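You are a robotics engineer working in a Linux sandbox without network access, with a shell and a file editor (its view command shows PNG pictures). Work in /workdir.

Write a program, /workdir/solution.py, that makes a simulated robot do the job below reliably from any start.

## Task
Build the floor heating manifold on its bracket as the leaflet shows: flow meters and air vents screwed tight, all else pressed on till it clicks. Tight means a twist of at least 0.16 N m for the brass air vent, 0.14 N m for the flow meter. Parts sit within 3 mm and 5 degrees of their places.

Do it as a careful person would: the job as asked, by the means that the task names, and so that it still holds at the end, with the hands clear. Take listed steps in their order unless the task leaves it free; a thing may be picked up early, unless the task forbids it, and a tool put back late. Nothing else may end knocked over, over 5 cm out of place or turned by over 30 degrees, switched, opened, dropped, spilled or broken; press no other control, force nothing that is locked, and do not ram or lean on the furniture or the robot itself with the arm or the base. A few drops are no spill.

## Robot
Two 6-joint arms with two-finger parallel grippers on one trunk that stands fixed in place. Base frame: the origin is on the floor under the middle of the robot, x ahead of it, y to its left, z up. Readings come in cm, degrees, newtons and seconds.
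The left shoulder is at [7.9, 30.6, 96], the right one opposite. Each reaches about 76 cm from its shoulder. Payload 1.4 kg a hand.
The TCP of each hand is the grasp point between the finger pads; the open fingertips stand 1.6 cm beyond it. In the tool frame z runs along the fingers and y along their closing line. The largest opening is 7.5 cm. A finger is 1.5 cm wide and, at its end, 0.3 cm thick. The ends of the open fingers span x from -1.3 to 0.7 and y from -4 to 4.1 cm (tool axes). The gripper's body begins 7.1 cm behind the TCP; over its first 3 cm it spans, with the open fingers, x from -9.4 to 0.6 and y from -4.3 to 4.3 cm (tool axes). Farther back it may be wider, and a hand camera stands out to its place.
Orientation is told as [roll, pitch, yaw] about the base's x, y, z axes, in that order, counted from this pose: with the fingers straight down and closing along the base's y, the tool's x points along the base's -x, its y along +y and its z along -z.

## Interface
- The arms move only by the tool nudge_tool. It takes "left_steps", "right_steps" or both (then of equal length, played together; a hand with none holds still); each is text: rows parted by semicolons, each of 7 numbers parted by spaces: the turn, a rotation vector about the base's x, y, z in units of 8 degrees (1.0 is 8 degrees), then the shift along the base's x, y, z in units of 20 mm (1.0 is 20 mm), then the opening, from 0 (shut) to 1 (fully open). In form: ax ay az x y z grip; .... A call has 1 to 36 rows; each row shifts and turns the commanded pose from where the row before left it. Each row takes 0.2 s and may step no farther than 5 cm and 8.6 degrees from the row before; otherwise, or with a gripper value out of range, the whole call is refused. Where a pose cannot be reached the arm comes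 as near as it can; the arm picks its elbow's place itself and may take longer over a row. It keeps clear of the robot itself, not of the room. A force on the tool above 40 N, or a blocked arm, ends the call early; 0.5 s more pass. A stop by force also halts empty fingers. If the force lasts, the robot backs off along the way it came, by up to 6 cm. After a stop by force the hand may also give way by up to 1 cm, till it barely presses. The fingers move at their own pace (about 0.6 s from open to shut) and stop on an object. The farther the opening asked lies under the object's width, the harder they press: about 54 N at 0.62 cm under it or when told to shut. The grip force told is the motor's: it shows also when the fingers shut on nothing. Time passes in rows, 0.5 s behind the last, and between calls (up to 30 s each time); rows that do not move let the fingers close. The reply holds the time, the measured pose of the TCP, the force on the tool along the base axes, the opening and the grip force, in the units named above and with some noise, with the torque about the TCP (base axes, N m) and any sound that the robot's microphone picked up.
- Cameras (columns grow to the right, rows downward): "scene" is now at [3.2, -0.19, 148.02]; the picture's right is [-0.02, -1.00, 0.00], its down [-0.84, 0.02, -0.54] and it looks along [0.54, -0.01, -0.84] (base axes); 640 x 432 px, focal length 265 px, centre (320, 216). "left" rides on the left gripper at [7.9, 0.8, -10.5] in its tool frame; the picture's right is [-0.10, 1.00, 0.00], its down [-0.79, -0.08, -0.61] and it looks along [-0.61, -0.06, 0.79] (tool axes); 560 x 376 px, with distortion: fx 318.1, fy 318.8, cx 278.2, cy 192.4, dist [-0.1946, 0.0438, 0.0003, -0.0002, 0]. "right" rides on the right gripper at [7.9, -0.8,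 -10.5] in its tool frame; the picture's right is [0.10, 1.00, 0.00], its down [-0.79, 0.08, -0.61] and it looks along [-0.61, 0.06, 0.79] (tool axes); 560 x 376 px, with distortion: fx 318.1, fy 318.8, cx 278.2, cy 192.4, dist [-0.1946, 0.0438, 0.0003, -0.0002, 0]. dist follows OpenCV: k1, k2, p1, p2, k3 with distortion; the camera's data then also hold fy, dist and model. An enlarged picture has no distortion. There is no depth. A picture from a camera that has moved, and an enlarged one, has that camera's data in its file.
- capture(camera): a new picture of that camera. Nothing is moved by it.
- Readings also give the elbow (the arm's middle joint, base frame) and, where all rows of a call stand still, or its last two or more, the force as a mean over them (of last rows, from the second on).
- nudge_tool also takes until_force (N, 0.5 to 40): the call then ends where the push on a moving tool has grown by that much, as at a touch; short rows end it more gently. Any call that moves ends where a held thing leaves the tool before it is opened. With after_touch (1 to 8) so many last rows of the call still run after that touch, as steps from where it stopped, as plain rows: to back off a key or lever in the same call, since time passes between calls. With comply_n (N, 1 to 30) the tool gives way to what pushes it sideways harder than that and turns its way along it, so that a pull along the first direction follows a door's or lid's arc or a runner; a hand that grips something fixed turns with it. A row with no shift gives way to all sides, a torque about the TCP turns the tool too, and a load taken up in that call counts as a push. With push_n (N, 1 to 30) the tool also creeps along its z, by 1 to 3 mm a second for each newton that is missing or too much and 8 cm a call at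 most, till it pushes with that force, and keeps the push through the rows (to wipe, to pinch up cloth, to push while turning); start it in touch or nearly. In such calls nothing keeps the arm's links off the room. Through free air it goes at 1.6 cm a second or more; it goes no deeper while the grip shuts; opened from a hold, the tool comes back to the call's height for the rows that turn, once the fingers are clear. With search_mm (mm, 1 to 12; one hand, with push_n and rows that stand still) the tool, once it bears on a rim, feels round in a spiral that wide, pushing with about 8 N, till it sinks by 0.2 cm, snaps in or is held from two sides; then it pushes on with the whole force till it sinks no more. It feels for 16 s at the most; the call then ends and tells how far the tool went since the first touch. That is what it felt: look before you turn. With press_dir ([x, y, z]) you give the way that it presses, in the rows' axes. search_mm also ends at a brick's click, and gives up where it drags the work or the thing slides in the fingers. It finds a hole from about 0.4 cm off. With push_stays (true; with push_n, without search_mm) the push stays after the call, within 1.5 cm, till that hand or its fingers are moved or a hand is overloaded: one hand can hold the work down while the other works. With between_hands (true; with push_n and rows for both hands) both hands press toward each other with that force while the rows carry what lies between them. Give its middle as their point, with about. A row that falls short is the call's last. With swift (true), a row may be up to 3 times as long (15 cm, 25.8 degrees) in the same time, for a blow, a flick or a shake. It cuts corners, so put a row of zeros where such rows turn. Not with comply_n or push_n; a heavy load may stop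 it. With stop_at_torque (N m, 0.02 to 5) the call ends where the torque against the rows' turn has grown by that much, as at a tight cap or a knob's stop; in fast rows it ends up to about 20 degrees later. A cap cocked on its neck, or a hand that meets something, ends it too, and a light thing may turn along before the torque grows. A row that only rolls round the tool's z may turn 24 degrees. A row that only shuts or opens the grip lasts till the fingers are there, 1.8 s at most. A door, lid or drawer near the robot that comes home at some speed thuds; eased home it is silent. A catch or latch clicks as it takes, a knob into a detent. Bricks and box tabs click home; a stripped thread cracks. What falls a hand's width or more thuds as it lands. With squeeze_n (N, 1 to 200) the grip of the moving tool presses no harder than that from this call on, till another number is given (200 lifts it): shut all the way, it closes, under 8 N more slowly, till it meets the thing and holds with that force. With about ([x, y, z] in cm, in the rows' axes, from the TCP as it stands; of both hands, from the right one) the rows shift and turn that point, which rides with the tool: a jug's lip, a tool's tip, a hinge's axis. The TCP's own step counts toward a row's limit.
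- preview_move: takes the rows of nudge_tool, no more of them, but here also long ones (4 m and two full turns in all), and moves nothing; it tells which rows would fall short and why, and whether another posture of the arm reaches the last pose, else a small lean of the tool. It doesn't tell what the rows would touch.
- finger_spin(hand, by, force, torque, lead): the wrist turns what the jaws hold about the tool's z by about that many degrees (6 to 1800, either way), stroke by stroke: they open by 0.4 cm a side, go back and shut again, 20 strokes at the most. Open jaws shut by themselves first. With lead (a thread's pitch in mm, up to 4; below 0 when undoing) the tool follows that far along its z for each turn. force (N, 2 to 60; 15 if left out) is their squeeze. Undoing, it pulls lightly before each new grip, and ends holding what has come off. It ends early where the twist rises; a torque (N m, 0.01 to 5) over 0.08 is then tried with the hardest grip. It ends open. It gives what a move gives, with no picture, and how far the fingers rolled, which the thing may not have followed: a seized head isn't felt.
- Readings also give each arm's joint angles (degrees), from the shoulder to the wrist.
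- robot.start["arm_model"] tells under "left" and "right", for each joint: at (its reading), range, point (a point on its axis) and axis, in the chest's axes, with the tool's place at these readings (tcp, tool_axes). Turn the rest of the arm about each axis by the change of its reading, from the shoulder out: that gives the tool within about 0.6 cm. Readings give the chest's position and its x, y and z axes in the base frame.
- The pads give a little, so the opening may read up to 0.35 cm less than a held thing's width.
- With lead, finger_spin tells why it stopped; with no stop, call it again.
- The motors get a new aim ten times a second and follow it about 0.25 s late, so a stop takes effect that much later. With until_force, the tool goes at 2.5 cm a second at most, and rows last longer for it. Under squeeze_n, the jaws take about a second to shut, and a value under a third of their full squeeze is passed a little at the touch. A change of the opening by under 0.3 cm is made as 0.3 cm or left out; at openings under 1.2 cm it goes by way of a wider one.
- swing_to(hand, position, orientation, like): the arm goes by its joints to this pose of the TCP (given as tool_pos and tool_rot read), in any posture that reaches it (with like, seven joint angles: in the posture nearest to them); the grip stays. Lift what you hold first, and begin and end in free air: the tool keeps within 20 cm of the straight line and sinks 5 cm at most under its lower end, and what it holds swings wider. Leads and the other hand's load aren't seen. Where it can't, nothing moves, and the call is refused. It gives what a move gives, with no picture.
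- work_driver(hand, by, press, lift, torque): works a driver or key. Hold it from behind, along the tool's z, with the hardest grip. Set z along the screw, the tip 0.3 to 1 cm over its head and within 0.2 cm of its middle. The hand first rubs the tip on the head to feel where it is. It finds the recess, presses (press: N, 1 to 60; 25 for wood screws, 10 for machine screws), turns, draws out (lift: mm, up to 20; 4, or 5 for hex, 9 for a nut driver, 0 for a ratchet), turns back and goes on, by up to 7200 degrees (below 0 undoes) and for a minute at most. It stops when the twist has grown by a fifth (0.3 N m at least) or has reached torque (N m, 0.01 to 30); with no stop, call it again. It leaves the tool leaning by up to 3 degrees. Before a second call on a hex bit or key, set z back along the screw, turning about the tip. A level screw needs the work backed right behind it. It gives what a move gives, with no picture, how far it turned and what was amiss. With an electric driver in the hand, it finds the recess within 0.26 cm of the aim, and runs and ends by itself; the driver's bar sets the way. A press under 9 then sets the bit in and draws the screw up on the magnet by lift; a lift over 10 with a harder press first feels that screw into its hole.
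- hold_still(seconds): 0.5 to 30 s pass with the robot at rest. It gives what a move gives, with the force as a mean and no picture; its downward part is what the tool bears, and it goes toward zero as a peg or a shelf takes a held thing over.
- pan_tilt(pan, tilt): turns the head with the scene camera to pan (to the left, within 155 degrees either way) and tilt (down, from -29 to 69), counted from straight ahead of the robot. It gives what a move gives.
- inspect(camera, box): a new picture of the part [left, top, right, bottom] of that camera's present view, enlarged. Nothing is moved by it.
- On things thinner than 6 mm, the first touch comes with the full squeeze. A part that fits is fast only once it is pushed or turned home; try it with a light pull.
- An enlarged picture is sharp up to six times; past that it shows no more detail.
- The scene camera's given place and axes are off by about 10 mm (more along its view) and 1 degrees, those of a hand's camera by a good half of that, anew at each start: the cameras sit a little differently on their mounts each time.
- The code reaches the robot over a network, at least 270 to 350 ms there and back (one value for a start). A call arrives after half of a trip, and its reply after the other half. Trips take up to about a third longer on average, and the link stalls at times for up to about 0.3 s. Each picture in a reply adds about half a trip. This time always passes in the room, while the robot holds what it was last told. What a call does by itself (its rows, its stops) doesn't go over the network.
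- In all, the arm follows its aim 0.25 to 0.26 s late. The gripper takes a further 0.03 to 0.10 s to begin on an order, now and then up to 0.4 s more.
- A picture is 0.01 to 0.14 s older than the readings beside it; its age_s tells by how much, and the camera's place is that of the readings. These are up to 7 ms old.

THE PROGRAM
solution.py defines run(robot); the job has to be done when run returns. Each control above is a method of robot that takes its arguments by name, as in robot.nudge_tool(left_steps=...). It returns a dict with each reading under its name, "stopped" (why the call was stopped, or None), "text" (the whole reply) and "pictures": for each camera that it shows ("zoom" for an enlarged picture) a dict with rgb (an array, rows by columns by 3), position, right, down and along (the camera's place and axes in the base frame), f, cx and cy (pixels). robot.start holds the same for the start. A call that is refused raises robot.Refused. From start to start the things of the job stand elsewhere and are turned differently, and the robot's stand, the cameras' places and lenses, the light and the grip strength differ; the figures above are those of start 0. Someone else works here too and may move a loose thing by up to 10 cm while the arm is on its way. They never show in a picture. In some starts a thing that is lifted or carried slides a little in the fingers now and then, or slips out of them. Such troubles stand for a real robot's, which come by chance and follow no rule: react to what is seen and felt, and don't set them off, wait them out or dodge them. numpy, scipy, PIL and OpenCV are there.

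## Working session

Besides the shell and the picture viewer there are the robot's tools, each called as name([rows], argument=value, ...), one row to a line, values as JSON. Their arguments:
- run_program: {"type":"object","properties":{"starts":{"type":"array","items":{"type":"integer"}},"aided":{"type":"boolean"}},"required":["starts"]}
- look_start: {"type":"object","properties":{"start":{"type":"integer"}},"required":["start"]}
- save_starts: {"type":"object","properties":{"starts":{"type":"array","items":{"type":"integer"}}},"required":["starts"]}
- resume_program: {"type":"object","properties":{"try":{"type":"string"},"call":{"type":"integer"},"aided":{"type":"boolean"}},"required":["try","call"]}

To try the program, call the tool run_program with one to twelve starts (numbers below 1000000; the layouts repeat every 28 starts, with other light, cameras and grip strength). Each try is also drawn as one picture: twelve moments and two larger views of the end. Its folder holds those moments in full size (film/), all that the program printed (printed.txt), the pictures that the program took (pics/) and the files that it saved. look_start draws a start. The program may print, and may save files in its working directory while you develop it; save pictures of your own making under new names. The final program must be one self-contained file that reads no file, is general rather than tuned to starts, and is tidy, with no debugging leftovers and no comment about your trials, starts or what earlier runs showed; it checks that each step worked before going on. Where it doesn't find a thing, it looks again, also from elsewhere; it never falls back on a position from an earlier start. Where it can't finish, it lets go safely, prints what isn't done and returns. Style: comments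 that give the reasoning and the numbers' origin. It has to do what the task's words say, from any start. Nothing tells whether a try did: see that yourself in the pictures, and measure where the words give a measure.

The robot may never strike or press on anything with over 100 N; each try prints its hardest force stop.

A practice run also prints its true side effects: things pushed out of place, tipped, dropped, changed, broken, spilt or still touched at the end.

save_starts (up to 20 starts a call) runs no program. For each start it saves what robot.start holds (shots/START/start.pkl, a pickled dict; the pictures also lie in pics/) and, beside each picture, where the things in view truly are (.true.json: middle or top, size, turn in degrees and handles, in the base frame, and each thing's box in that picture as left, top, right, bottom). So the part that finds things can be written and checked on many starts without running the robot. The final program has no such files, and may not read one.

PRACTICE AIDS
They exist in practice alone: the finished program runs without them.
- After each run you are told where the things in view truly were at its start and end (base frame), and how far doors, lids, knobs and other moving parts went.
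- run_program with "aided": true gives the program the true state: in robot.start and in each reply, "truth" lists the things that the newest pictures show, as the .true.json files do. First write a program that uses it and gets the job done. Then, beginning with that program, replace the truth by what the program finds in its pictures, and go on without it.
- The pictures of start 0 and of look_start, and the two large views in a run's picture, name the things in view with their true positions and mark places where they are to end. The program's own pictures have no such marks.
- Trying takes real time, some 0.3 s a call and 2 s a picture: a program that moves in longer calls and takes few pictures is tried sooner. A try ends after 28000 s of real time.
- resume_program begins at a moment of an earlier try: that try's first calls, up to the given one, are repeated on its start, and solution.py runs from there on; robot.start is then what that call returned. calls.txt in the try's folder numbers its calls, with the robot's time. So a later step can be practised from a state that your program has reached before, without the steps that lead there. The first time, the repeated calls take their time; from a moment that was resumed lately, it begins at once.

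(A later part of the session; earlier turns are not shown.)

```bash
cd /workdir && cat src/25_models.py src/28_find.py src/30_chain.py
```

```text
# ---------------------------------------------------------------- the kit and the hands, measured from enlarged pictures

TABLE = 74.0                                    # the table's top
REACH = (25.0, -75.0), (77.0, 75.0)             # the corners of the area on it that the arms can work in
BOARD = 1.2                                     # the thickness of the bracket's board
BLOCK = 2.2                                     # the height of the drilled block with the small parts
RIBS = 2.6                                      # the height of the rest on which the bars are delivered
RAILS = {'blue': (0.0, 0.0, 4.5), 'red': (10.0, 0.0, 8.5)}      # each rail's middle, on the bracket
PORTS = (5.5, 0.0, -5.5)                        # the three circuits along a bar, from the left
POCKET, VENT_PORT = 11.8, -11.8                 # the thermometer's and the vent's places along a bar
BODY = 3.2                                      # a bar's body is this square


def bracket_shape():
    """Origin on the table under the blue rail's middle, x toward the red rail."""
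    shape = Shape()
    shape.box((-4.5, 14.5), (-16, 16), (0, BOARD), 'top')
    shape.slab = 1
    for x in (-3, 13):
        for y in (-14.5, 14.5):
            shape.ring(0.38, BOARD, (x, y))
    for colour, (x, _, z) in RAILS.items():
        shape.box((x - 2, x + 2), (-9.4, 9.4), (z - 0.36, z), 'top bottom')
        for y in PORTS:
            shape.ring(1.04, z, (x, y))
        for ys in ((7.8, 9.4), (-7.8, -9.4)):
            shape.box((x - 1.96, x + 1.96), ys, (BOARD, z - 0.36), 'sides bottom')
            for side in (-1, 1):
                clip = [[(x + side * a, y, z + b) for a, b in ((1.67, 0), (1.67, 1.7), (1.93, 2.2), (2.05, 2.2), (2.05, 0))]
                        for y in ys]
                shape.solid(clip[0] + clip[1])
                shape.paint(colour, (x + side * 1.86 - 0.2, np.mean(ys), z + 1.2), (-1, 0, 0))
                for face in clip:
                    shape.outline(face, closed=False)
                for i in (0, 3, 4):
                    shape.outline([clip[0][i], clip[1][i]], closed=False)
    return shape


def bar_shape(colour):
    """Origin under the body's middle, y toward the big nut."""
    shape, half = Shape(), BODY / 2
    shape.beam(BODY, 0.5, (-13.5, 13.5))
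    for y in (-9.0, -8.2, 8.2, 9.0):
        shape.outline([(-half + 0.5, y, BODY), (half - 0.5, y, BODY)], closed=False)
        for x in (-half, half):
            shape.outline([(x, y, 0.5), (x, y, BODY - 0.5)], closed=False)
    for y, across, roll in product((-8.6, 8.6), (-0.8, 0.8), range(0, 360, 90)):
        shape.paint(colour, rot([0, roll, 0]) @ [across, y, half] + half * UP, rot([0, roll, 0]) @ UP)
    for y in PORTS + (VENT_PORT,):
        shape.paint_round('brass', 1.0, BODY + (1.6 if colour == 'blue' and y in PORTS else 0.9), (0, 1), (0, y))
    shape.paint_round('brass', 0.82, BODY + 1.3, (1, 0), (0, POCKET))
    for y in PORTS:
        shape.paint_round('brass', 0.92, -0.9, (1, 0), (0, y))
    for y, across, roll in product((14.5, 15.0, 15.5), (-0.4, 0.4), range(30, 360, 60)):
        shape.paint('brass', rot([0, roll, 0]) @ [across, y, 1.52] + half * UP, rot([0, roll, 0]) @ UP)
    for y in (VENT_PORT,) + (PORTS if colour == 'red' else ()):
        shape.lathe([(1.28, BODY), (1.28, BODY + 0.82), (1.2, BODY + 0.9)], (0, y))
        shape.ring(0.9, BODY + 0.9, (0, y))
    for y in PORTS if colour == 'blue' else ():
        shape.lathe([(1.65, BODY + 0.25), (1.65, BODY + 0.45), (1.33, BODY + 0.45), (1.33, BODY + 1.45), (1.21, BODY + 1.6)],
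                    (0, y), rings=(3, 4))
    for y in PORTS:
        shape.lathe([(0.75, -1.8), (0.91, -1.63), (0.91, 0)], (0, y), rings=(1,))
    shape.lathe([(0.81, BODY), (0.81, BODY + 2.1)], (0, POCKET))
    shape.ring(0.5, BODY + 2.1, (0, POCKET))
    nut = [[(1.75 * np.sin(a), y, half + 1.75 * np.cos(a)) for a in np.arange(6) * np.pi / 3] for y in (13.9, 16.15)]
    shape.solid(nut[0] + nut[1])
    for face in nut:
        shape.outline(face)
    for edge in zip(*nut):
        shape.outline(edge, closed=False)
    return shape


def turned_shape(profile, rings, colours, marks=()):
    """A small part from (radius, height above its foot) pairs. Of these, rings show as edges; marks are further
    circles on it. colours holds (colour, radius, height, normal) of bands of spots, its main colour first."""
    shape = Shape()
    shape.lathe(profile, rings=rings)
    for radius, z in marks:
        shape.ring(radius, z)
    for band in colours:
        shape.paint_round(*band)
    return shape


def dial_shape(colour):
    return turned_shape([(0.3, 0), (0.3, 2.0), (2.0, 2.0), (2.0, 3.1), (1.85, 3.3)], (0, 2, 3, 4),
                        [(colour, 2.0, 2.6, SIDE), (colour, 1.2, 2.0, UNDER), ('white', 1.3, 3.3, TOP)], [(1.68, 3.3)])


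def slab_shape(length, width, bottom, top):
    shape = Shape()
    shape.box((-length / 2, length / 2), (-width / 2, width / 2), (bottom, top))
    shape.slab = 1
    return shape


def block_shape():
    shape = slab_shape(17.5, 18, 0, BLOCK)
    for x, y in product((-3, 3), (-7.5, -3, 0, 3, 7.5)):
        shape.paint('wood', (x, y, BLOCK))
    return shape


def rest_shape():
    """A board with two ribs, across which the bars lie."""
    shape = slab_shape(15, 22, 0, 0.8)
    for ys in ((8.0, 9.6), (-8.0, -9.6)):
        shape.box((-7.5, 7.5), ys, (0.8, RIBS))
    shape.slab = 3
    return shape


SIDE, TOP, UNDER = (1, 0), (0, 1), (0, -1)
SHAPES = {
    'bracket': bracket_shape(),
    'table': slab_shape(200, 200, -50, 0),
    'block': block_shape(),
    'rest': rest_shape(),
    'blue bar': bar_shape('blue'),
    'red bar': bar_shape('red'),
    'flow meter': turned_shape(
        [(0.75, 0), (0.75, 0.8), (1.27, 0.8), (1.27, 2.48), (1.18, 2.6), (0.8, 2.6), (0.8, 6.3), (0.68, 6.4)],
        (0, 2, 3, 4, 5, 7), [('black', 1.27, 1.3, SIDE), ('black', 1.27, 2.1, SIDE), ('black', 1.05, 2.6, TOP),
                             ('grey', 0.8, 4.5, SIDE), ('grey', 0.8, 5.7, SIDE), ('brass', 0.35, 0, UNDER)]),
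    'air vent': turned_shape(
        [(0.75, 0), (0.75, 0.8), (1.2, 0.8), (1.2, 1.8), (1.62, 1.8), (1.62, 4.8), (1.44, 5.0), (0.37, 5.0), (0.37, 5.8)],
        (0, 4, 5, 6, 7, 8), [('brass', 1.62, 2.3, SIDE), ('brass', 1.62, 3.3, SIDE), ('brass', 1.62, 4.3, SIDE),
                             ('brass', 1.4, 1.8, UNDER), ('brass', 1.1, 5.0, TOP)]),
    'collar': turned_shape([(1.6, 0), (1.6, 1.77)], (0, 1),
                           [('red', 1.6, 0.5, SIDE), ('red', 1.22, 1.8, TOP), ('red', 1.45, 0, UNDER)], [(0.83, 1.8), (1.33, 0)]),
    'valve head': turned_shape(
        [(1.95, 0), (1.95, 1.29), (2.0, 1.29), (2.0, 4.78), (1.8, 4.98), (1.04, 4.98), (1.04, 5.4)], (0, 2, 3, 4, 5, 6),
        [('white', 2.0, 2.0, SIDE), ('white', 2.0, 3.2, SIDE), ('white', 2.0, 4.4, SIDE), ('white', 1.5, 5.0, TOP),
         ('blue', 0.6, 5.4, TOP)], [(1.42, 0)]),
    'blue thermometer': dial_shape('blue'),
    'red thermometer': dial_shape('red'),
}


@cache
def finger_shape(width):
    """Both fingers in the tool's frame at this opening, with the edges that the hand's camera sees."""
    shape = Shape()
    for side in (-1, 1):
        def at(points):
            return [(x, side * (width / 2 + y), z) for x, y, z in points]
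        shape.outline(at([(0.58, 0.223, 1.45), (0.58, 0.7, -1.19), (0.607, 2.24, -4.95)]), closed=False)
        shape.outline(at([(0.607, 2.26, -5.25), (0.607, 2.26, -6.2)]), closed=False)
        shape.outline(at([(-0.69, 0, 1.45), (-2.05, 0.03, 0), (-4.11, 0.17, -2.3)]), closed=False)
        shape.outline(at([(0.48, 0.02, 1.6), (0.48, 0.18, 1.6)]), closed=False)
        tip = [(0.5, 0, 1.6), (0.5, 0.2, 1.6), (-0.55, 0, 1.6), (-0.55, 0.2, 1.6)]
        middle = [(0.55, 0, -1.19), (0.55, 0.66, -1.19), (-3.1, 0.1, -1.19), (-3.1, 0.3, -1.19)]
        root = [(0.55, 0, -4.95), (0.55, 2.2, -4.95), (-8.0, 0.3, -4.6), (-8.0, 1.0, -4.6)]
        end = [(x, y, -7.1) for x in (0.55, -9.4) for y in (0, 2.2)]
        for a, b in ((tip, middle), (middle, root), (root, end)):
            shape.solid(at(a + b))
    return shape


def camera_mount(side):
    """The hand camera's pose in the tool's frame, as the robot's description gives it."""
    s = 1 if side == 'left' else -1
    axes = np.array([[-0.10 * s, 0.995, 0], [-0.787, -0.079 * s, -0.612], [-0.609, -0.061 * s, 0.791]]).T
    return pose([7.93, 0.8 * s, -10.5], Rotation.from_matrix(axes).as_matrix())


# ---------------------------------------------------------------- finding things by their colours and edges

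def colour_maps(view, cast):
    """How much each pixel looks like each colour, from 0 to 1. cast is what neutral grey looks like to the camera."""
    def above(value, softness):
        return 1 / (1 + np.exp(np.clip(-value / softness, -30, 30)))

    logs = np.log((view.smooth + 4) / (cast / cast.mean()).astype(np.float32))
    red, green, blue = logs.transpose(2, 0, 1)
    chroma, light = logs.max(2) - logs.min(2), logs.max(2)
    around = cv2.medianBlur(np.clip(40 * light, 0, 255).astype(np.uint8), 91) / np.float32(40)
    bright = light - np.median(light)
    # In these logarithms the table is greener, and wood yellower, than white or grey parts by about 0.1.
    neutral = above(0.3 - chroma, 0.05) * above(blue - green + 0.04, 0.025)
    yellow = above(green - blue - 0.5, 0.08) + above(green - blue - 0.15, 0.04) * above(bright - 0.55, 0.06)    # or glare
    return {'red': above(red - np.maximum(green, blue) - 0.5, 0.08),
            'blue': above(blue - red - 0.6, 0.07) * above(blue - green - 0.25, 0.05),
            'brass': np.minimum(yellow, 1) * above(red - green + 0.08, 0.04) * above(0.5 - red + green, 0.06),
            'green': above(green - red - 0.04, 0.02) * above(green - blue - 0.02, 0.02),
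            'wood': above(red - blue - 0.1, 0.05) * above(0.6 - chroma, 0.08),
            'white': np.maximum(neutral * above(bright + 0.35, 0.1), above(0.3 - chroma, 0.05) * above(bright - 0.5, 0.1)),
            'grey': neutral * above(bright + 0.8, 0.1),
            'black': above(around - light - 0.4, 0.15) * above(0.55 - chroma, 0.08) * above(red - green + 0.1, 0.04)}


def refit(view, camera, shape, T, sigma, covers=()):
    """Fits the shape's edges to the picture from pose T on; gives the new pose and the fit."""
    middle = shape.middle(T)
    fit = Fit([Sight(view, shape, lambda x: inv(camera) @ nudged(T, x, middle), covers)], np.maximum(sigma, 1e-3))
    return nudged(T, fit.x, middle), fit


def attitudes(shape):
    """Rotations for all the ways in which a bar or a turned part may lie, close enough for a fit to start from."""
    if shape.large():
        return [rot([0, 0, yaw]) @ rot([0, roll, 0]) for yaw in range(-30, 151, 4) for roll in range(-135, 136, 45)]
    return [rot([0, 0, yaw]) @ rot([0, lean, 0]) for lean in range(0, 181, 18)
            for yaw in np.linspace(0, 360, max(1, round(20 * np.sin(np.radians(lean)))), endpoint=False)]


def spun(T):
    """A turned part's pose, spun about its axis: x points ahead if it stands upright, and else as far down as can be."""
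    yaw, lean = np.degrees(np.arctan2(T[1, 2], T[0, 2])), lean_of(T)
    return pose(T[:3, 3], rot([0, 0, yaw]) @ rot([0, lean, 0]) @ rot([0, 0, -yaw if lean < 20 else 0]))


def centred(shape, R, point):
    """The pose of a shape turned by R, with its heart at this point."""
    return pose(point, R) @ pose(-shape.heart())


def lattice(xs, ys):
    return np.array([(x, y, 0.0) for x, y in product(xs, ys)])


class Shot:
    """A view with its camera's true pose, and what it shows apart from the things that are known."""

    def __init__(self, view, camera, cast, fingers=()):
        self.view, self.camera, self.to_camera, self.fingers = view, camera, inv(camera), list(fingers)
        self.colours, self.grain = colour_maps(view, cast), view.grain(2.0)
        self.fresh = np.ones((view.height, view.width), np.float32)
        self.explain([])

    def explain(self, things, masked=True):
        """Takes these things as known: they hide what is behind them. If masked, nothing is sought in front of them
        either, but on the slabs."""
        self.covers = [(thing.shape, self.to_camera @ thing.pose, -0.05) for thing in self.fingers + things]
        free = np.ones((self.view.height, self.view.width), np.float32)
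        for shape, in_camera, _ in self.covers if masked else ():
            for corners in (carry(in_camera, corners) for corners in shape.corners[shape.slab:]):
                if corners[:, 2].min() > 2:
                    cv2.fillConvexPoly(free, cv2.convexHull(self.view.project(corners).round().astype(np.int32)), 0)
        self.free = cv2.erode(free, np.ones((5, 5)), borderValue=0)
        return self

    def discount(self, earlier):
        """Nothing new lies where an earlier shot of the same view showed the same, with no thing known there."""
        change = np.abs(np.log((self.view.smooth + 10) / (earlier.view.smooth + 10))).max(2)
        self.fresh = np.maximum(cv2.dilate(np.clip(change / 0.15 - 1, 0, 1), np.ones((5, 5))), 1 - earlier.free)

    def margin(self, point):
        """How many pixels within the picture a point is."""
        pixel = self.view.project(carry(self.to_camera, point))
        return min(*pixel, *([self.view.width, self.view.height] - pixel))

    def bare(self, points):
        """For each point on the table, how much the picture shows the table's own green there."""
        pixels = self.pixels(np.eye(4), points, np.zeros((1, 3)))
        return (self.view.sample(self.colours['green'], pixels) * self.view.sample(self.free, pixels))[0]

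    def colour_at(self, points):
        """The middling colour at those of these points that are in sight, if they are enough."""
        seen = carry(self.to_camera, points)
        pixels = self.view.project(seen)[None]
        keep = (self.view.sample(self.free, pixels)[0] > 0.5) & (seen[:, 2] > 2)
        return np.median(self.view.sample(self.view.smooth, pixels)[0][keep], axis=0) if keep.sum() > 20 else None

    def pixels(self, T, points, shifts):
        seen = carry(self.to_camera @ T, points).astype(np.float32)
        return self.view.project(seen + (shifts @ self.camera[:3, :3]).astype(np.float32)[:, None])

    def mean(self, values, pixels):
        """The mean over those pixels that count; it falls off where these are under half of all."""
        free = self.view.sample(self.free, pixels)
        return (values * free).sum(1) / np.maximum(free.sum(1), 0.5 * free.shape[1])

    def tint(self, shape, T, shifts=np.zeros((1, 3))):
        """How well the picture's colours fit the shape at pose T, for each of these shifts of it."""
        def share(colour, points):
            pixels = self.pixels(T, points, shifts)
            return self.mean(self.view.sample(self.colours[colour], pixels) * self.view.sample(self.fresh, pixels), pixels)

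        eye, score = carry(inv(T), self.camera[:3, 3] - shifts.mean(0)), np.ones(len(shifts))
        for colour, spots in shape.spots.items():
            points, normals = np.array(spots)[:, :3], np.array(spots)[:, 3:]
            facing = np.einsum('ij,ij->i', normals, unit(eye - points)) > 0.3
            facing[facing] = ~shape.hides((points + 0.05 * normals)[facing], eye)
            least = 0.0 if colour == shape.colour() else 0.25       # only the main colour is a must
            score *= least + (1 - least) * share(colour, points[facing]) if facing.any() else 3 * least
        # A small part's main colour must end at its outline, which tells it from larger patches of that colour.
        if not shape.large():
            axes = np.linalg.svd((eye - shape.middle())[None])[2][1:]
            ways = np.array([[np.cos(a), np.sin(a)] for a in np.arange(12) * np.pi / 6]) @ axes
            score *= 1 - share(shape.colour(), shape.hull()[np.argmax(ways @ shape.hull().T, 1)] + 0.6 * ways)
        return np.sqrt(score)

    def outline(self, shape, T, shifts):
        """The same for the picture's edges."""
        amid = self.to_camera @ pose(shifts.mean(0)) @ T
        trace = Trace(self.view, shape, amid, spacing=15 if shape.large() else 7)
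        if not len(trace):
            return np.zeros(len(shifts))
        pixels, (nx, ny) = self.pixels(T, trace.points, shifts), trace.normals(amid).T
        along = np.c_[nx * nx - ny * ny, 2 * nx * ny] * (trace.votes / trace.votes.mean())[:, None]
        return np.maximum(self.mean(np.einsum('ijk,jk->ij', self.view.sample(self.grain, pixels), along), pixels), 0)

    def guesses(self, shape, rests, shifts):
        """The peaks, as (score, pose), of colours and edges over these poses of a shape and these shifts of them."""
        for rest in rests if len(shifts) else ():
            tints = self.tint(shape, rest, shifts)
            some = shifts[tints > 0.3]
            scores = tints[tints > 0.3] * self.outline(shape, rest, some) if len(some) else []
            while max(scores, default=0) > 0.05:
                best = some[np.argmax(scores)]
                yield scores.max(), pose(best) @ rest
                scores[np.linalg.norm(some - best, axis=1) < 2.5] = 0

    def sweep(self, shape, rests):
        """Guesses all over the table, tile by tile, wherever the shape's main colour is near."""
        pitch, tile = (0.5, 40) if shape.large() else (0.3, 15)
        patches = cv2.blur(self.colours[shape.colour()] * self.free * self.fresh, (7, 7)) > 0.5
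        far = cv2.distanceTransform((~patches).astype(np.uint8), cv2.DIST_L2, 3)
        reach = np.linalg.norm(np.array(shape.spots[shape.colour()])[:, :3] - shape.heart(), axis=1).mean() + 0.3
        for x, y in product(*(np.arange(low, high, tile) for low, high in zip(*REACH))):
            shifts = lattice(np.arange(x, x + tile, pitch), np.arange(y, y + tile, pitch))
            hearts = carry(self.to_camera, carry(rests[0], shape.heart()) + shifts)
            pixels = self.view.project(hearts)
            near = self.view.sample(far, pixels[None])[0] * hearts[:, 2] / self.view.focal[0] < reach
            yield from self.guesses(shape, rests, shifts[near & self.view.inside(pixels)])

    def judge(self, shape, T, sigma):
        """Fits a shape from pose T on. Gives how well edges and colours then agree, from 0 to 1, and the pose."""
        T, fit = refit(self.view, self.camera, shape, T, sigma, self.covers)
        return fit.support * self.tint(shape, T)[0], T

    def best(self, shape, guesses, count, sigma, alike=2):
        """Judges so many of the best guesses, with so many directions alike in place; gives (merit, pose), best first."""
        chosen = []
        for _, T in sorted(guesses, key=lambda guess: -guess[0]):
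            close = [P for P in chosen if norm(shape.middle(P) - shape.middle(T)) < 2]
            if len(chosen) < count and len(close) < alike and all(P[:3, 2] @ T[:3, 2] < 0.85 for P in close):
                chosen.append(T)
        return sorted((self.judge(shape, T, sigma) for T in chosen), key=lambda found: -found[0])


# ---------------------------------------------------------------- an arm's joints

def turn_about(axis, a, b):
    """The angle that turns a onto b about the axis."""
    return np.degrees(np.arctan2(axis @ np.cross(a, b), a @ b - (axis @ a) * (axis @ b)))


class Chain:
    """The six joints of one arm as robot.start's arm_model tells them: swivel, three pitches, wrist yaw, roll."""

    def __init__(self, model, chest):
        moving = self.moving = [i for i, axis in enumerate(model['axis']) if norm(axis) > 0.5]
        self.rest = np.array(model['at'])[moving]
        self.limits = np.array(model['range'])[moving]
        self.points = np.array(model['point'])[moving] + chest
        self.axes = unit(np.array(model['axis'])[moving])
        axes = Rotation.from_matrix(np.array(model['tool_axes']).T).as_matrix()
        self.tool = pose(np.array(model['tcp']) + chest, axes)
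        # The axes of the last two joints meet in the wrist's centre.
        self.wrist = self.points[5] + self.axes[5] * (self.axes[5] @ (self.points[4] - self.points[5]))

    def frames(self, q):
        """The tool's pose, and a point on each joint's axis with that axis."""
        R, shift, points, axes = np.eye(3), np.zeros(3), [], []
        for point, axis, angle in zip(self.points, self.axes, q - self.rest):
            points.append(R @ point + shift)
            axes.append(R @ axis)
            R = R @ rot(axis * angle)
            shift = points[-1] - R @ point
        return pose(shift, R) @ self.tool, np.array(points), np.array(axes)

    def forward(self, q):
        return self.frames(q)[0]

    def levers(self, q, point):
        """For each joint, how a point that rides on the tool moves (cm) and turns as the joint turns a radian."""
        _, points, axes = self.frames(q)
        return np.hstack([np.cross(axes, point - points), axes])

    def inverse(self, T):
        """The joint angles for a pose of the tool, with the elbow up, or straight if the pose is too far off."""
        (base, shoulder, elbow, hinge), (swivel, pitch, yaw, roll) = self.points[:4], self.axes[[0, 1, 4, 5]]
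        motion = T @ inv(self.tool)
        q0 = turn_about(swivel, self.wrist - base, carry(motion, self.wrist) - base)
        motion = nudged(motion, np.r_[0, 0, 0, -q0 * swivel], base)
        new_roll = motion[:3, :3] @ roll
        new_yaw = unit(np.cross(pitch, new_roll)) * np.sign(yaw @ np.cross(pitch, roll))
        total = turn_about(pitch, yaw, new_yaw)
        R = rot(total * pitch)
        q4 = turn_about(new_yaw, R @ roll, new_roll)
        q5 = turn_about(new_roll, new_yaw, motion[:3, :3] @ yaw)
        span = carry(motion, self.wrist) + R @ (hinge - self.wrist) - shoulder
        upper, fore = elbow - shoulder, hinge - elbow
        cosine = (span @ span - upper @ upper - fore @ fore) / (2 * norm(upper) * norm(fore))
        q2 = np.degrees(np.arccos(np.clip(cosine, -1, 1))) - turn_about(pitch, upper, fore)
        q1 = turn_about(pitch, upper + rot(q2 * pitch) @ fore, span)
        q = self.rest + [q0, q1, q2, total - q1 - q2, q4, q5]
        middle = self.limits.mean(1)
        return middle + wrap(q - middle)
```

```bash
cd /workdir && cat src/40_arm.py src/45_plan.py
```

```text
# ---------------------------------------------------------------- moving an arm, and knowing where it truly is

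OPENING = 7.5                                   # the gripper's largest opening
STRAIGHT = 14                                   # the elbow's reading when the arm is stretched out
DRAG = np.array([0.08, 0.35, 0.15, 0.6, 0.55, 0.55])    # degrees that friction keeps each joint behind its aim
STIFFNESS = np.array([230, 330, 310, 11.8, 10, 10])     # N m per radian with which each joint seeks its aim
DROOP = np.array([0, -0.012, 0, -0.04, 0, 0])   # degrees that the hand's weight bends a joint, per cm of lever
FLEX = np.array([0, 2, 2, 50, 50, 0]) * 1e-4    # the same for a load, per N cm
# What may differ between the read and the true pose, as standard deviations: the joints' zeros, their droop,
# the arm's stand, the hand on its wrist, and a rest that holds only near the posture where it was seen.
ERRORS = np.r_[0.7, 0.7, 0.7, 2.0, 2.0, 2.0, 0, 0.01, 0.01, 0.02, 0.02, 0,
               1.2, 1.2, 0.3, 0.4, 0.4, 1.0, 0.05, 0.05, 0.05, 0.2, 0.2, 0.2, 0.07, 0.07, 0.05, 0.15, 0.15, 0.15]


class Trouble(Exception):
    """A step did not go as meant; the text says what was seen."""


class Arm:
    """One arm with its hand and camera. Poses given to and by it are true ones, as far as its pictures have told."""

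    def __init__(self, robot, side):
        self.robot, self.side, self.reply = robot, side, robot.start
        self.chain = Chain(robot.start['arm_model'][side], np.array(robot.start['chest position']))
        self.aim = self.goal = self.joints()
        self.limits = self.chain.limits + [1, -1]
        self.limits[2, 0] = STRAIGHT + 1
        self.bias, self.way = np.zeros(6), np.zeros(6)
        self.opening, self.squeeze = min(self.width(), OPENING), 200
        self.first_view = View(robot.start['pictures'][side])
        self.told_mount = inv(self.chain.forward(self.aim)) @ self.first_view.read
        self.mount = camera_mount(side)
        self.held, self.hold = None, None      # the thing in the fingers, and its pose in the tool's frame
        self.heard = ''                         # the sounds during its moves, since this was last cleared
        self.load = 0.0                         # the weight that hangs on the fingers (N)
        self.errors, self.cov, self.seen_at = np.zeros(len(ERRORS)), np.diag(ERRORS ** 2), self.aim

    # ---- readings

    def joints(self):
        """The joint angles, which are read to 0.1 degree, refined by the TCP, which is read to 0.1 mm."""
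        q = np.array(self.reply[self.side + '_joint angles'])[self.chain.moving]
        at = self.chain.forward(q)[:3, 3]
        return q + np.degrees(np.linalg.pinv(self.chain.levers(q, at)[:, :3].T)
                              @ (self.reply[self.side + '_tool_pos'] - at))

    def width(self):
        return self.reply[self.side + '_gripper_width']

    def force(self):
        return np.array(self.reply.get(self.side + '_mean force', self.reply[self.side + '_force']))

    def twist(self, point):
        """The torque on the tool (N m) about the upright through this point."""
        lever = (self.here()[:3, 3] - point) / 100
        return self.reply[self.side + '_torque'][2] + np.cross(lever, self.force())[2]

    def listen(self, reply):
        self.heard += ' '.join(line for line in reply['text'].split('\n') if line.startswith('heard'))
        return reply

    def clicked(self):
        return 'snap' in self.heard or 'click' in self.heard

    def here(self):
        return self.pose_at(self.joints())

    # ---- the true pose: a Kalman filter over ERRORS, fed by pictures of things that stand fixed

    def fading(self, q):
        """How much of each error carries over from the last picture's posture to q."""
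        return np.r_[np.ones(len(ERRORS) - 6), np.full(6, np.exp(-norm(q - self.seen_at) / 60))]

    def pose_at(self, q, errors=None):
        zeros, droop, stand, wrist, rest = (self.errors * self.fading(q) if errors is None else errors).reshape(5, 6)
        T, points, axes = self.chain.frames(q)
        levers = np.cross(axes, carry(T, [-3, 0, -13]) - points)[:, 2]      # of the hand's centre of mass
        bend = (DROOP + droop) * levers - self.load * FLEX * np.cross(axes, T[:3, 3] - points)[:, 2]
        T = nudged(self.chain.forward(q + zeros + bend), stand, (55, 0, 80))
        return nudged(T @ nudged(np.eye(4), wrist), rest)

    def joints_for(self, T, rounds=3):
        """The joint readings at which the tool truly is at T, or as near to it as the arm stretches."""
        q = self.chain.inverse(T)
        for _ in range(rounds):
            q = self.chain.inverse(T @ inv(self.pose_at(q)) @ self.chain.forward(q))
        return q

    def outlook(self, q):
        """The errors carried over to q, their covariance, and how the pose depends on them."""
        fading = self.fading(q)
        errors = self.errors * fading
        cov = self.cov * np.outer(fading, fading) + np.diag(ERRORS ** 2 * (1 - fading ** 2))
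        T = self.pose_at(q, errors)
        slopes = np.array([gap(self.pose_at(q, errors + step), T) for step in 1e-3 * np.eye(len(errors))]).T / 1e-3
        return errors, cov, slopes

    def doubt(self, q):
        """The standard deviations of the true pose at q."""
        _, cov, slopes = self.outlook(q)
        return np.sqrt(np.diag(slopes @ cov @ slopes.T))

    def learn(self, q, T, noise):
        """Takes in that the tool was seen at T, with this covariance, when the joints read q."""
        errors, cov, slopes = self.outlook(q)
        gain = cov @ slopes.T @ np.linalg.inv(slopes @ cov @ slopes.T + noise)
        self.errors = errors + gain @ gap(T, self.pose_at(q, errors))
        self.cov, self.seen_at = cov - gain @ slopes @ cov, q

    def look(self, thing=None):
        """A picture of the hand's camera, enlarged round a thing if one is given, and the joint readings at it."""
        if thing:
            seen = carry(inv(self.here() @ self.mount) @ thing.pose, thing.shape.middle())
            box = self.first_view.box_round(seen, 1.5 * (thing.shape.size() + 2))
            picture = self.listen(self.robot.inspect(camera=self.side, box=box))['pictures']['zoom']
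        else:
            picture = self.listen(self.robot.capture(camera=self.side))['pictures'][self.side]
        view = View(picture)
        return view, self.chain.inverse(view.read @ inv(self.told_mount))

    # ---- moving

    def send(self, aims, rest=0, **options):
        """Commands these joint angles, a row each, and then so many rows of rest."""
        rows, T = [], self.chain.forward(self.aim)
        for aim in aims:
            step = gap(self.chain.forward(aim), T)
            parts = int(max(norm(step[:3]) / 4.9, norm(step[3:]) / 8.5)) + 1       # a row's limits
            rows += [np.r_[step[3:] / 8, step[:3] / 2] / parts] * parts
            self.aim, T = aim, self.chain.forward(aim)
        rows = [' '.join('%.5f' % v for v in (*row, self.opening / OPENING)) for row in rows + [np.zeros(6)] * rest]
        for i in range(0, len(rows), 36):
            try:
                self.reply = self.listen(self.robot.nudge_tool(**{self.side + '_steps': ';'.join(rows[i:i + 36])},
                                                               squeeze_n=self.squeeze, **options))
                stopped = self.reply['stopped'] or ('out of reach' in self.reply['text'] and 'fell short of a row')
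            except self.robot.Refused as refusal:
                stopped = 'refused: %s' % refusal
            if stopped:
                # After a stop the command is where the tool is.
                self.aim = self.goal = self.joints()
                self.bias, self.way = np.zeros(6), np.zeros(6)
                raise Trouble('%s arm %s' % (self.side, stopped))
        if self.held and self.width() < 1:      # the thinnest grip is 1.6 cm wide
            raise Trouble('the %s has left the fingers' % self.held.name)

    def follow(self, path, push=(0, 0, 0), rest=2, **options):
        """Leads the joints along path, aiming ahead by their drag, and by what makes the tool push (N) at the end."""
        aims = []
        for q in path:
            self.way = np.clip(self.way + (q - self.goal) / 0.04, -1, 1)
            self.goal = q
            aims.append(np.clip(q + self.bias + DRAG * self.way + self.strain(q, self.load * UP + push), *self.limits.T))
        self.send(aims, rest, **options)

    def strain(self, q, force):
        """How far beyond q the joints must aim for the fingertips to exert this force (N)."""
        levers = self.chain.levers(q, carry(self.chain.forward(q), [0, 0, 1]))[:, :3] / 100
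        return np.degrees(levers @ force / STIFFNESS)

    def paced(self, path_at, pace):
        """Rows along a path given from 0 to 1, with at most pace cm or twice that in degrees, easing in and out."""
        marks = [self.chain.forward(path_at(s)) for s in np.linspace(0, 1, 5)]
        length = sum(max(norm(step[:3]), norm(step[3:]) / 2) for step in map(gap, marks[1:], marks))
        count = int(1.4 * length / pace) + 1
        share = np.arange(1, count + 1) / count
        return [path_at(s) for s in share - 0.4 * np.sin(2 * np.pi * share) / (2 * np.pi)]

    def within_reach(self, T):
        """The joint angles for T. At the end of its reach the hand may nod about its fingertips by a few degrees."""
        for nod in sorted(np.arange(-6, 6.1, 0.5), key=abs):
            q = self.joints_for(T @ nudged(np.eye(4), np.r_[0, 0, 0, 0, nod, 0], [0, 0, 1]))
            if q[2] > STRAIGHT + 4 and np.all(q > self.limits[:, 0]) and np.all(q < self.limits[:, 1]):
                return q
        raise Trouble('%s arm cannot reach %s' % (self.side, T[:3, 3].round(1)))

    def straight(self, goal, pace=2.0, start=None):
        """Joint angles for rows along the straight line to the goal."""
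        start = self.pose_at(self.goal) if start is None else start
        step = gap(goal, start)
        return self.paced(lambda s: self.within_reach(nudged(start, s * step)), pace)

    def toward(self, goal, pace=2.0):
        """The same, but only as far as the arm reaches."""
        start = self.pose_at(self.goal)
        for share in (1, 0.75, 0.5, 0.25):
            with suppress(Trouble):
                return self.straight(nudged(start, share * gap(goal, start)), pace)
        return []

    def swing(self, start, end, pace):
        """Joint angles for rows that turn the wrist's joints evenly, while the others keep the TCP on a straight line."""
        ends = [self.chain.forward(q)[:3, 3] for q in (start, end)]

        def at(share):
            q = start + share * (end - start)
            for _ in range(3):
                tcp = self.chain.forward(q)[:3, 3]
                q[:3] += np.degrees(np.linalg.solve(self.chain.levers(q, tcp)[:3, :3].T, ends[0] + share * (ends[1] - ends[0]) - tcp))
                q[2] = max(q[2], min(start[2], end[2], STRAIGHT + 15))
            return q

        return self.paced(at, pace)

    def move(self, path, rest=2):
        """Follows a path through free air. About half of what the joints then lack is sag, and is aimed off."""
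        self.follow(path, rest=rest)
        if rest:
            q = self.joints()
            self.bias, self.goal = self.bias + 0.45 * (self.goal - q), q

    def hand(self, opening, squeeze=200):
        self.opening, self.squeeze = opening, squeeze
        self.send([], rest=1)


# ---------------------------------------------------------------- choosing how to hold the hand, and ways through the room

TOE = np.array([0.5, 0.0, 1.6])                 # the fingertips' lowest corner when the hand is tilted
PAD = np.array([0.0, 0.0, 1.0])                 # the middle of the pads' ends
ENDWISE = [rot([0, -90, 0]) @ rot([0, 0, way]) for way in (-90, 90)]    # frames with their y along a part's axis

# A way to hold a part: a point of the tool goes so high over its foot and so far past its axis. Then the part's
# width there, and the squeeze in N (200 is the gripper's full force, which push fits need).
Grip = namedtuple('Grip', 'height past width squeeze point frame', defaults=[200, TOE, np.eye(4)])
GRIPS = {
    'blue bar': [Grip(BODY + 0.7, 0.2, 2.66)],  # by the middle boss, above its hexagon: the body is out of reach
    'red bar': [Grip(BODY + 0.15, 0.2, 2.56)],
    'flow meter': [Grip(1.15, 0.3, 2.54, 28), Grip(3.0, 0.5, 1.6, 20), Grip(4.3, 0.5, 1.6, 20)],
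    'air vent': [Grip(2.1, 0.5, 3.24, 27), Grip(3.2, 0.4, 3.24, 27)],
    'collar': [Grip(0.3, 0.3, 3.2)],
    'valve head': [Grip(1.8, 0.6, 4.0), Grip(3.0, 0.5, 4.0)],
    'blue thermometer': [Grip(2.25, 0.15, 4.0)],
    'red thermometer': [Grip(2.25, 0.15, 4.0)],
}


def pinches(*stations, length=None):
    """Gentle grips from any side at these (height, width), and from end to end if the part's length is given."""
    grips = [Grip(height, 0, width, 20, PAD) for height, width in stations]
    return grips + [Grip(0, 0, length, 20, PAD, pose([0, 0, length / 2], R)) for R in ENDWISE if length]


# A bar on its side can be shifted by its body, between the middle port and the next one toward the heavy nut.
BY_BODY = [Grip(0, 0, BODY, 200, np.array([0, 0, 1.3]), pose([0, 2.75, BODY / 2], R)) for R in ENDWISE]
# For a part that has fallen over: the grips to pick it up by, and the leans at which it can be laid down again.
# It rests at 0 or 90 degrees, or on two of its rims; from 100 it drops to 90 without toppling.
FALLEN = {
    'blue bar': (GRIPS['blue bar'] + BY_BODY, (0, -90, 90)),
    'red bar': (GRIPS['red bar'] + BY_BODY, (0, -90, 90)),
    'flow meter': (pinches((1.7, 2.54), (4.2, 1.6), length=6.4), (98,)),
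    'air vent': (pinches((2.7, 3.24), (3.9, 3.24), length=5.8), (90, 100)),
    'collar': (pinches((0.7, 3.2), (1.1, 3.2), length=1.8), (0, 90, 100)),
    'valve head': (pinches((2.2, 4.0), (3.6, 4.0), length=5.4), (0, 90, 100)),
    'blue thermometer': (pinches((2.2, 4.0), (2.8, 4.0)), (48, 90, 100)),
    'red thermometer': (pinches((2.2, 4.0), (2.8, 4.0)), (48, 90, 100)),
}
SPARE = 1.4                                     # the fingers open this much wider than the part
TILTS, AZIMUTHS = np.arange(20, 91, 5), np.arange(-120, 121, 7.5)


class Thing:
    """Something on the table."""

    def __init__(self, name, T, level=False, shape=None):
        self.name, self.pose, self.shape = name, T, shape or SHAPES[name]
        self.level = level                      # it stands upright at a height that is known
        self.aloft = False                      # it has been lifted, and not yet set down or into a hole
        self.caught = False                     # its thread has caught, or it has clicked
        self.fixed = False                      # it is known to stay where it is

    def middle(self):
        return self.shape.middle(self.pose)

    def stands_in(self, seat):
        return norm((self.pose - seat)[:2, 3]) < 1 and -1 < (self.pose - seat)[2, 3] < 6 and lean_of(self.pose) < 25


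def chain_of(*corners, step=0.8):
    """Points along the lines from each corner to the next."""
    corners = np.array(corners, float)
    return np.vstack([np.linspace(a, b, int(norm(b - a) / step) + 2) for a, b in zip(corners, corners[1:])])


def hand_points(arm, width):
    """Points on the hand in the tool's frame: those of the fingers, and those of its body and camera."""
    finger = np.vstack([chain_of((0.58, 0, -7), (0.58, 0, 1.6), (-0.6, 0, 1.6), (-2.05, 0, 0), (-4.1, 0.2, -2.3), step=0.5),
                        chain_of((0.58, 0.22, 1.6), (0.58, 0.7, -1.2), (0.6, 2.25, -5), (0.6, 2.25, -7), step=0.5),
                        chain_of((-4.1, 0.4, -2.3), (-7, 0.6, -4), (-9.4, 0.6, -4.6), (-9.4, 2.2, -7))])
    finger[:, 1] += width / 2
    # The camera is a cube of 2.2 cm on a stalk; it is kept clear both where it is said to be and where it seems to be.
    cube = list(product((-1.2, 0, 1.2), (-1.2, 0, 1.2), (-2.3, -1.1, 0.1)))
    body = [chain_of((x, -4.5, z), (x, 4.5, z), step=1.5) for x in (0.7, -9.4) for z in (-7, -10)]
    body += [chain_of((0, 0, -11), (8, 0, -11))] + [carry(mount, cube) for mount in (arm.mount, camera_mount(arm.side))]
    return np.vstack([finger, finger * [1, -1, 1]]), np.vstack(body)


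def room(points, things, far=3.0):
    """How far these points stay from the things, if that is less than far."""
    least = far
    for thing in things:
        local, (low, high) = carry(inv(thing.pose), points), thing.shape.bounds()
        near = np.all((local > low - least) & (local < high + least), axis=1) if least > 0 else []
        if np.any(near):
            least = min(least, thing.shape.distance(local[near]).min())
    return least


def grip_pose(foot, grip, azimuth, tilt):
    """The tool's pose on a part with this foot; the azimuth counts from the part's x."""
    R, way = attitude(azimuth, tilt), [np.copysign(1, tilt), 1, 1]     # tilted backward, the heel takes the toe's part
    return foot @ grip.frame @ pose(rot([0, 0, azimuth]) @ (np.array([grip.past, 0, grip.height]) * way) - R @ (grip.point * way), R)


def opening_for(width):
    return min(width + SPARE, OPENING)


def ease(arm, T):
    """The least angle by which the joints stay within their useful ranges at this pose."""
    q = arm.joints_for(T, 1)
    limits = arm.chain.limits.copy()
    limits[2, 0] = STRAIGHT + 11
    limits[4] = 10, 170                         # beyond these, the wrist's pitch and roll axes nearly line up
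    return float(np.minimum(q - limits[:, 0], limits[:, 1] - q).min())


def comforts(arm, foot, grip, rise, things, tilts=TILTS, azimuths=AZIMUTHS, looking=True):
    """For each tilt and azimuth, how well the hand can hold a part with this foot, and up to rise above it:
    1 with all the margins wished for, and 0 if not at all."""
    fingers, body = hand_points(arm, opening_for(grip.width))
    sight = chain_of(arm.mount[:3, 3], TOE, step=1.5)[:-2]
    things = [thing for thing in things if room(foot[None, :3, 3], [thing], 22) < 22]
    # The toe is meant to come close to what the part stands on, or to the body of a bar.
    lowered = [Thing(thing.name, thing.pose @ pose(-0.4 * UP) if thing.pose is foot else lifted(thing.pose, -0.4))
               for thing in things]
    table = np.zeros((len(tilts), len(azimuths)))
    for i, j in np.ndindex(table.shape):
        T = grip_pose(foot, grip, azimuths[j], tilts[i])
        least = (carry(T, body)[:, 2].min() - TABLE - 0.3) / 1.5
        if least > 0:
            least = min(least, ease(arm, lifted(T, rise)) / 20)
        if least > 0:
            least = min(least, ease(arm, T) / 20, (room(carry(T, body), things) - 0.3) / 1.5)
        if least > 0:
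            least = min(least, (room(carry(T, fingers), lowered) - 0.2) / 0.4)
        if least > 0 and looking:
            least = min(least, max(0.15, 0.3 + room(carry(T, sight), things)))
        table[i, j] = np.clip(least, 0, 1)
    return table
```

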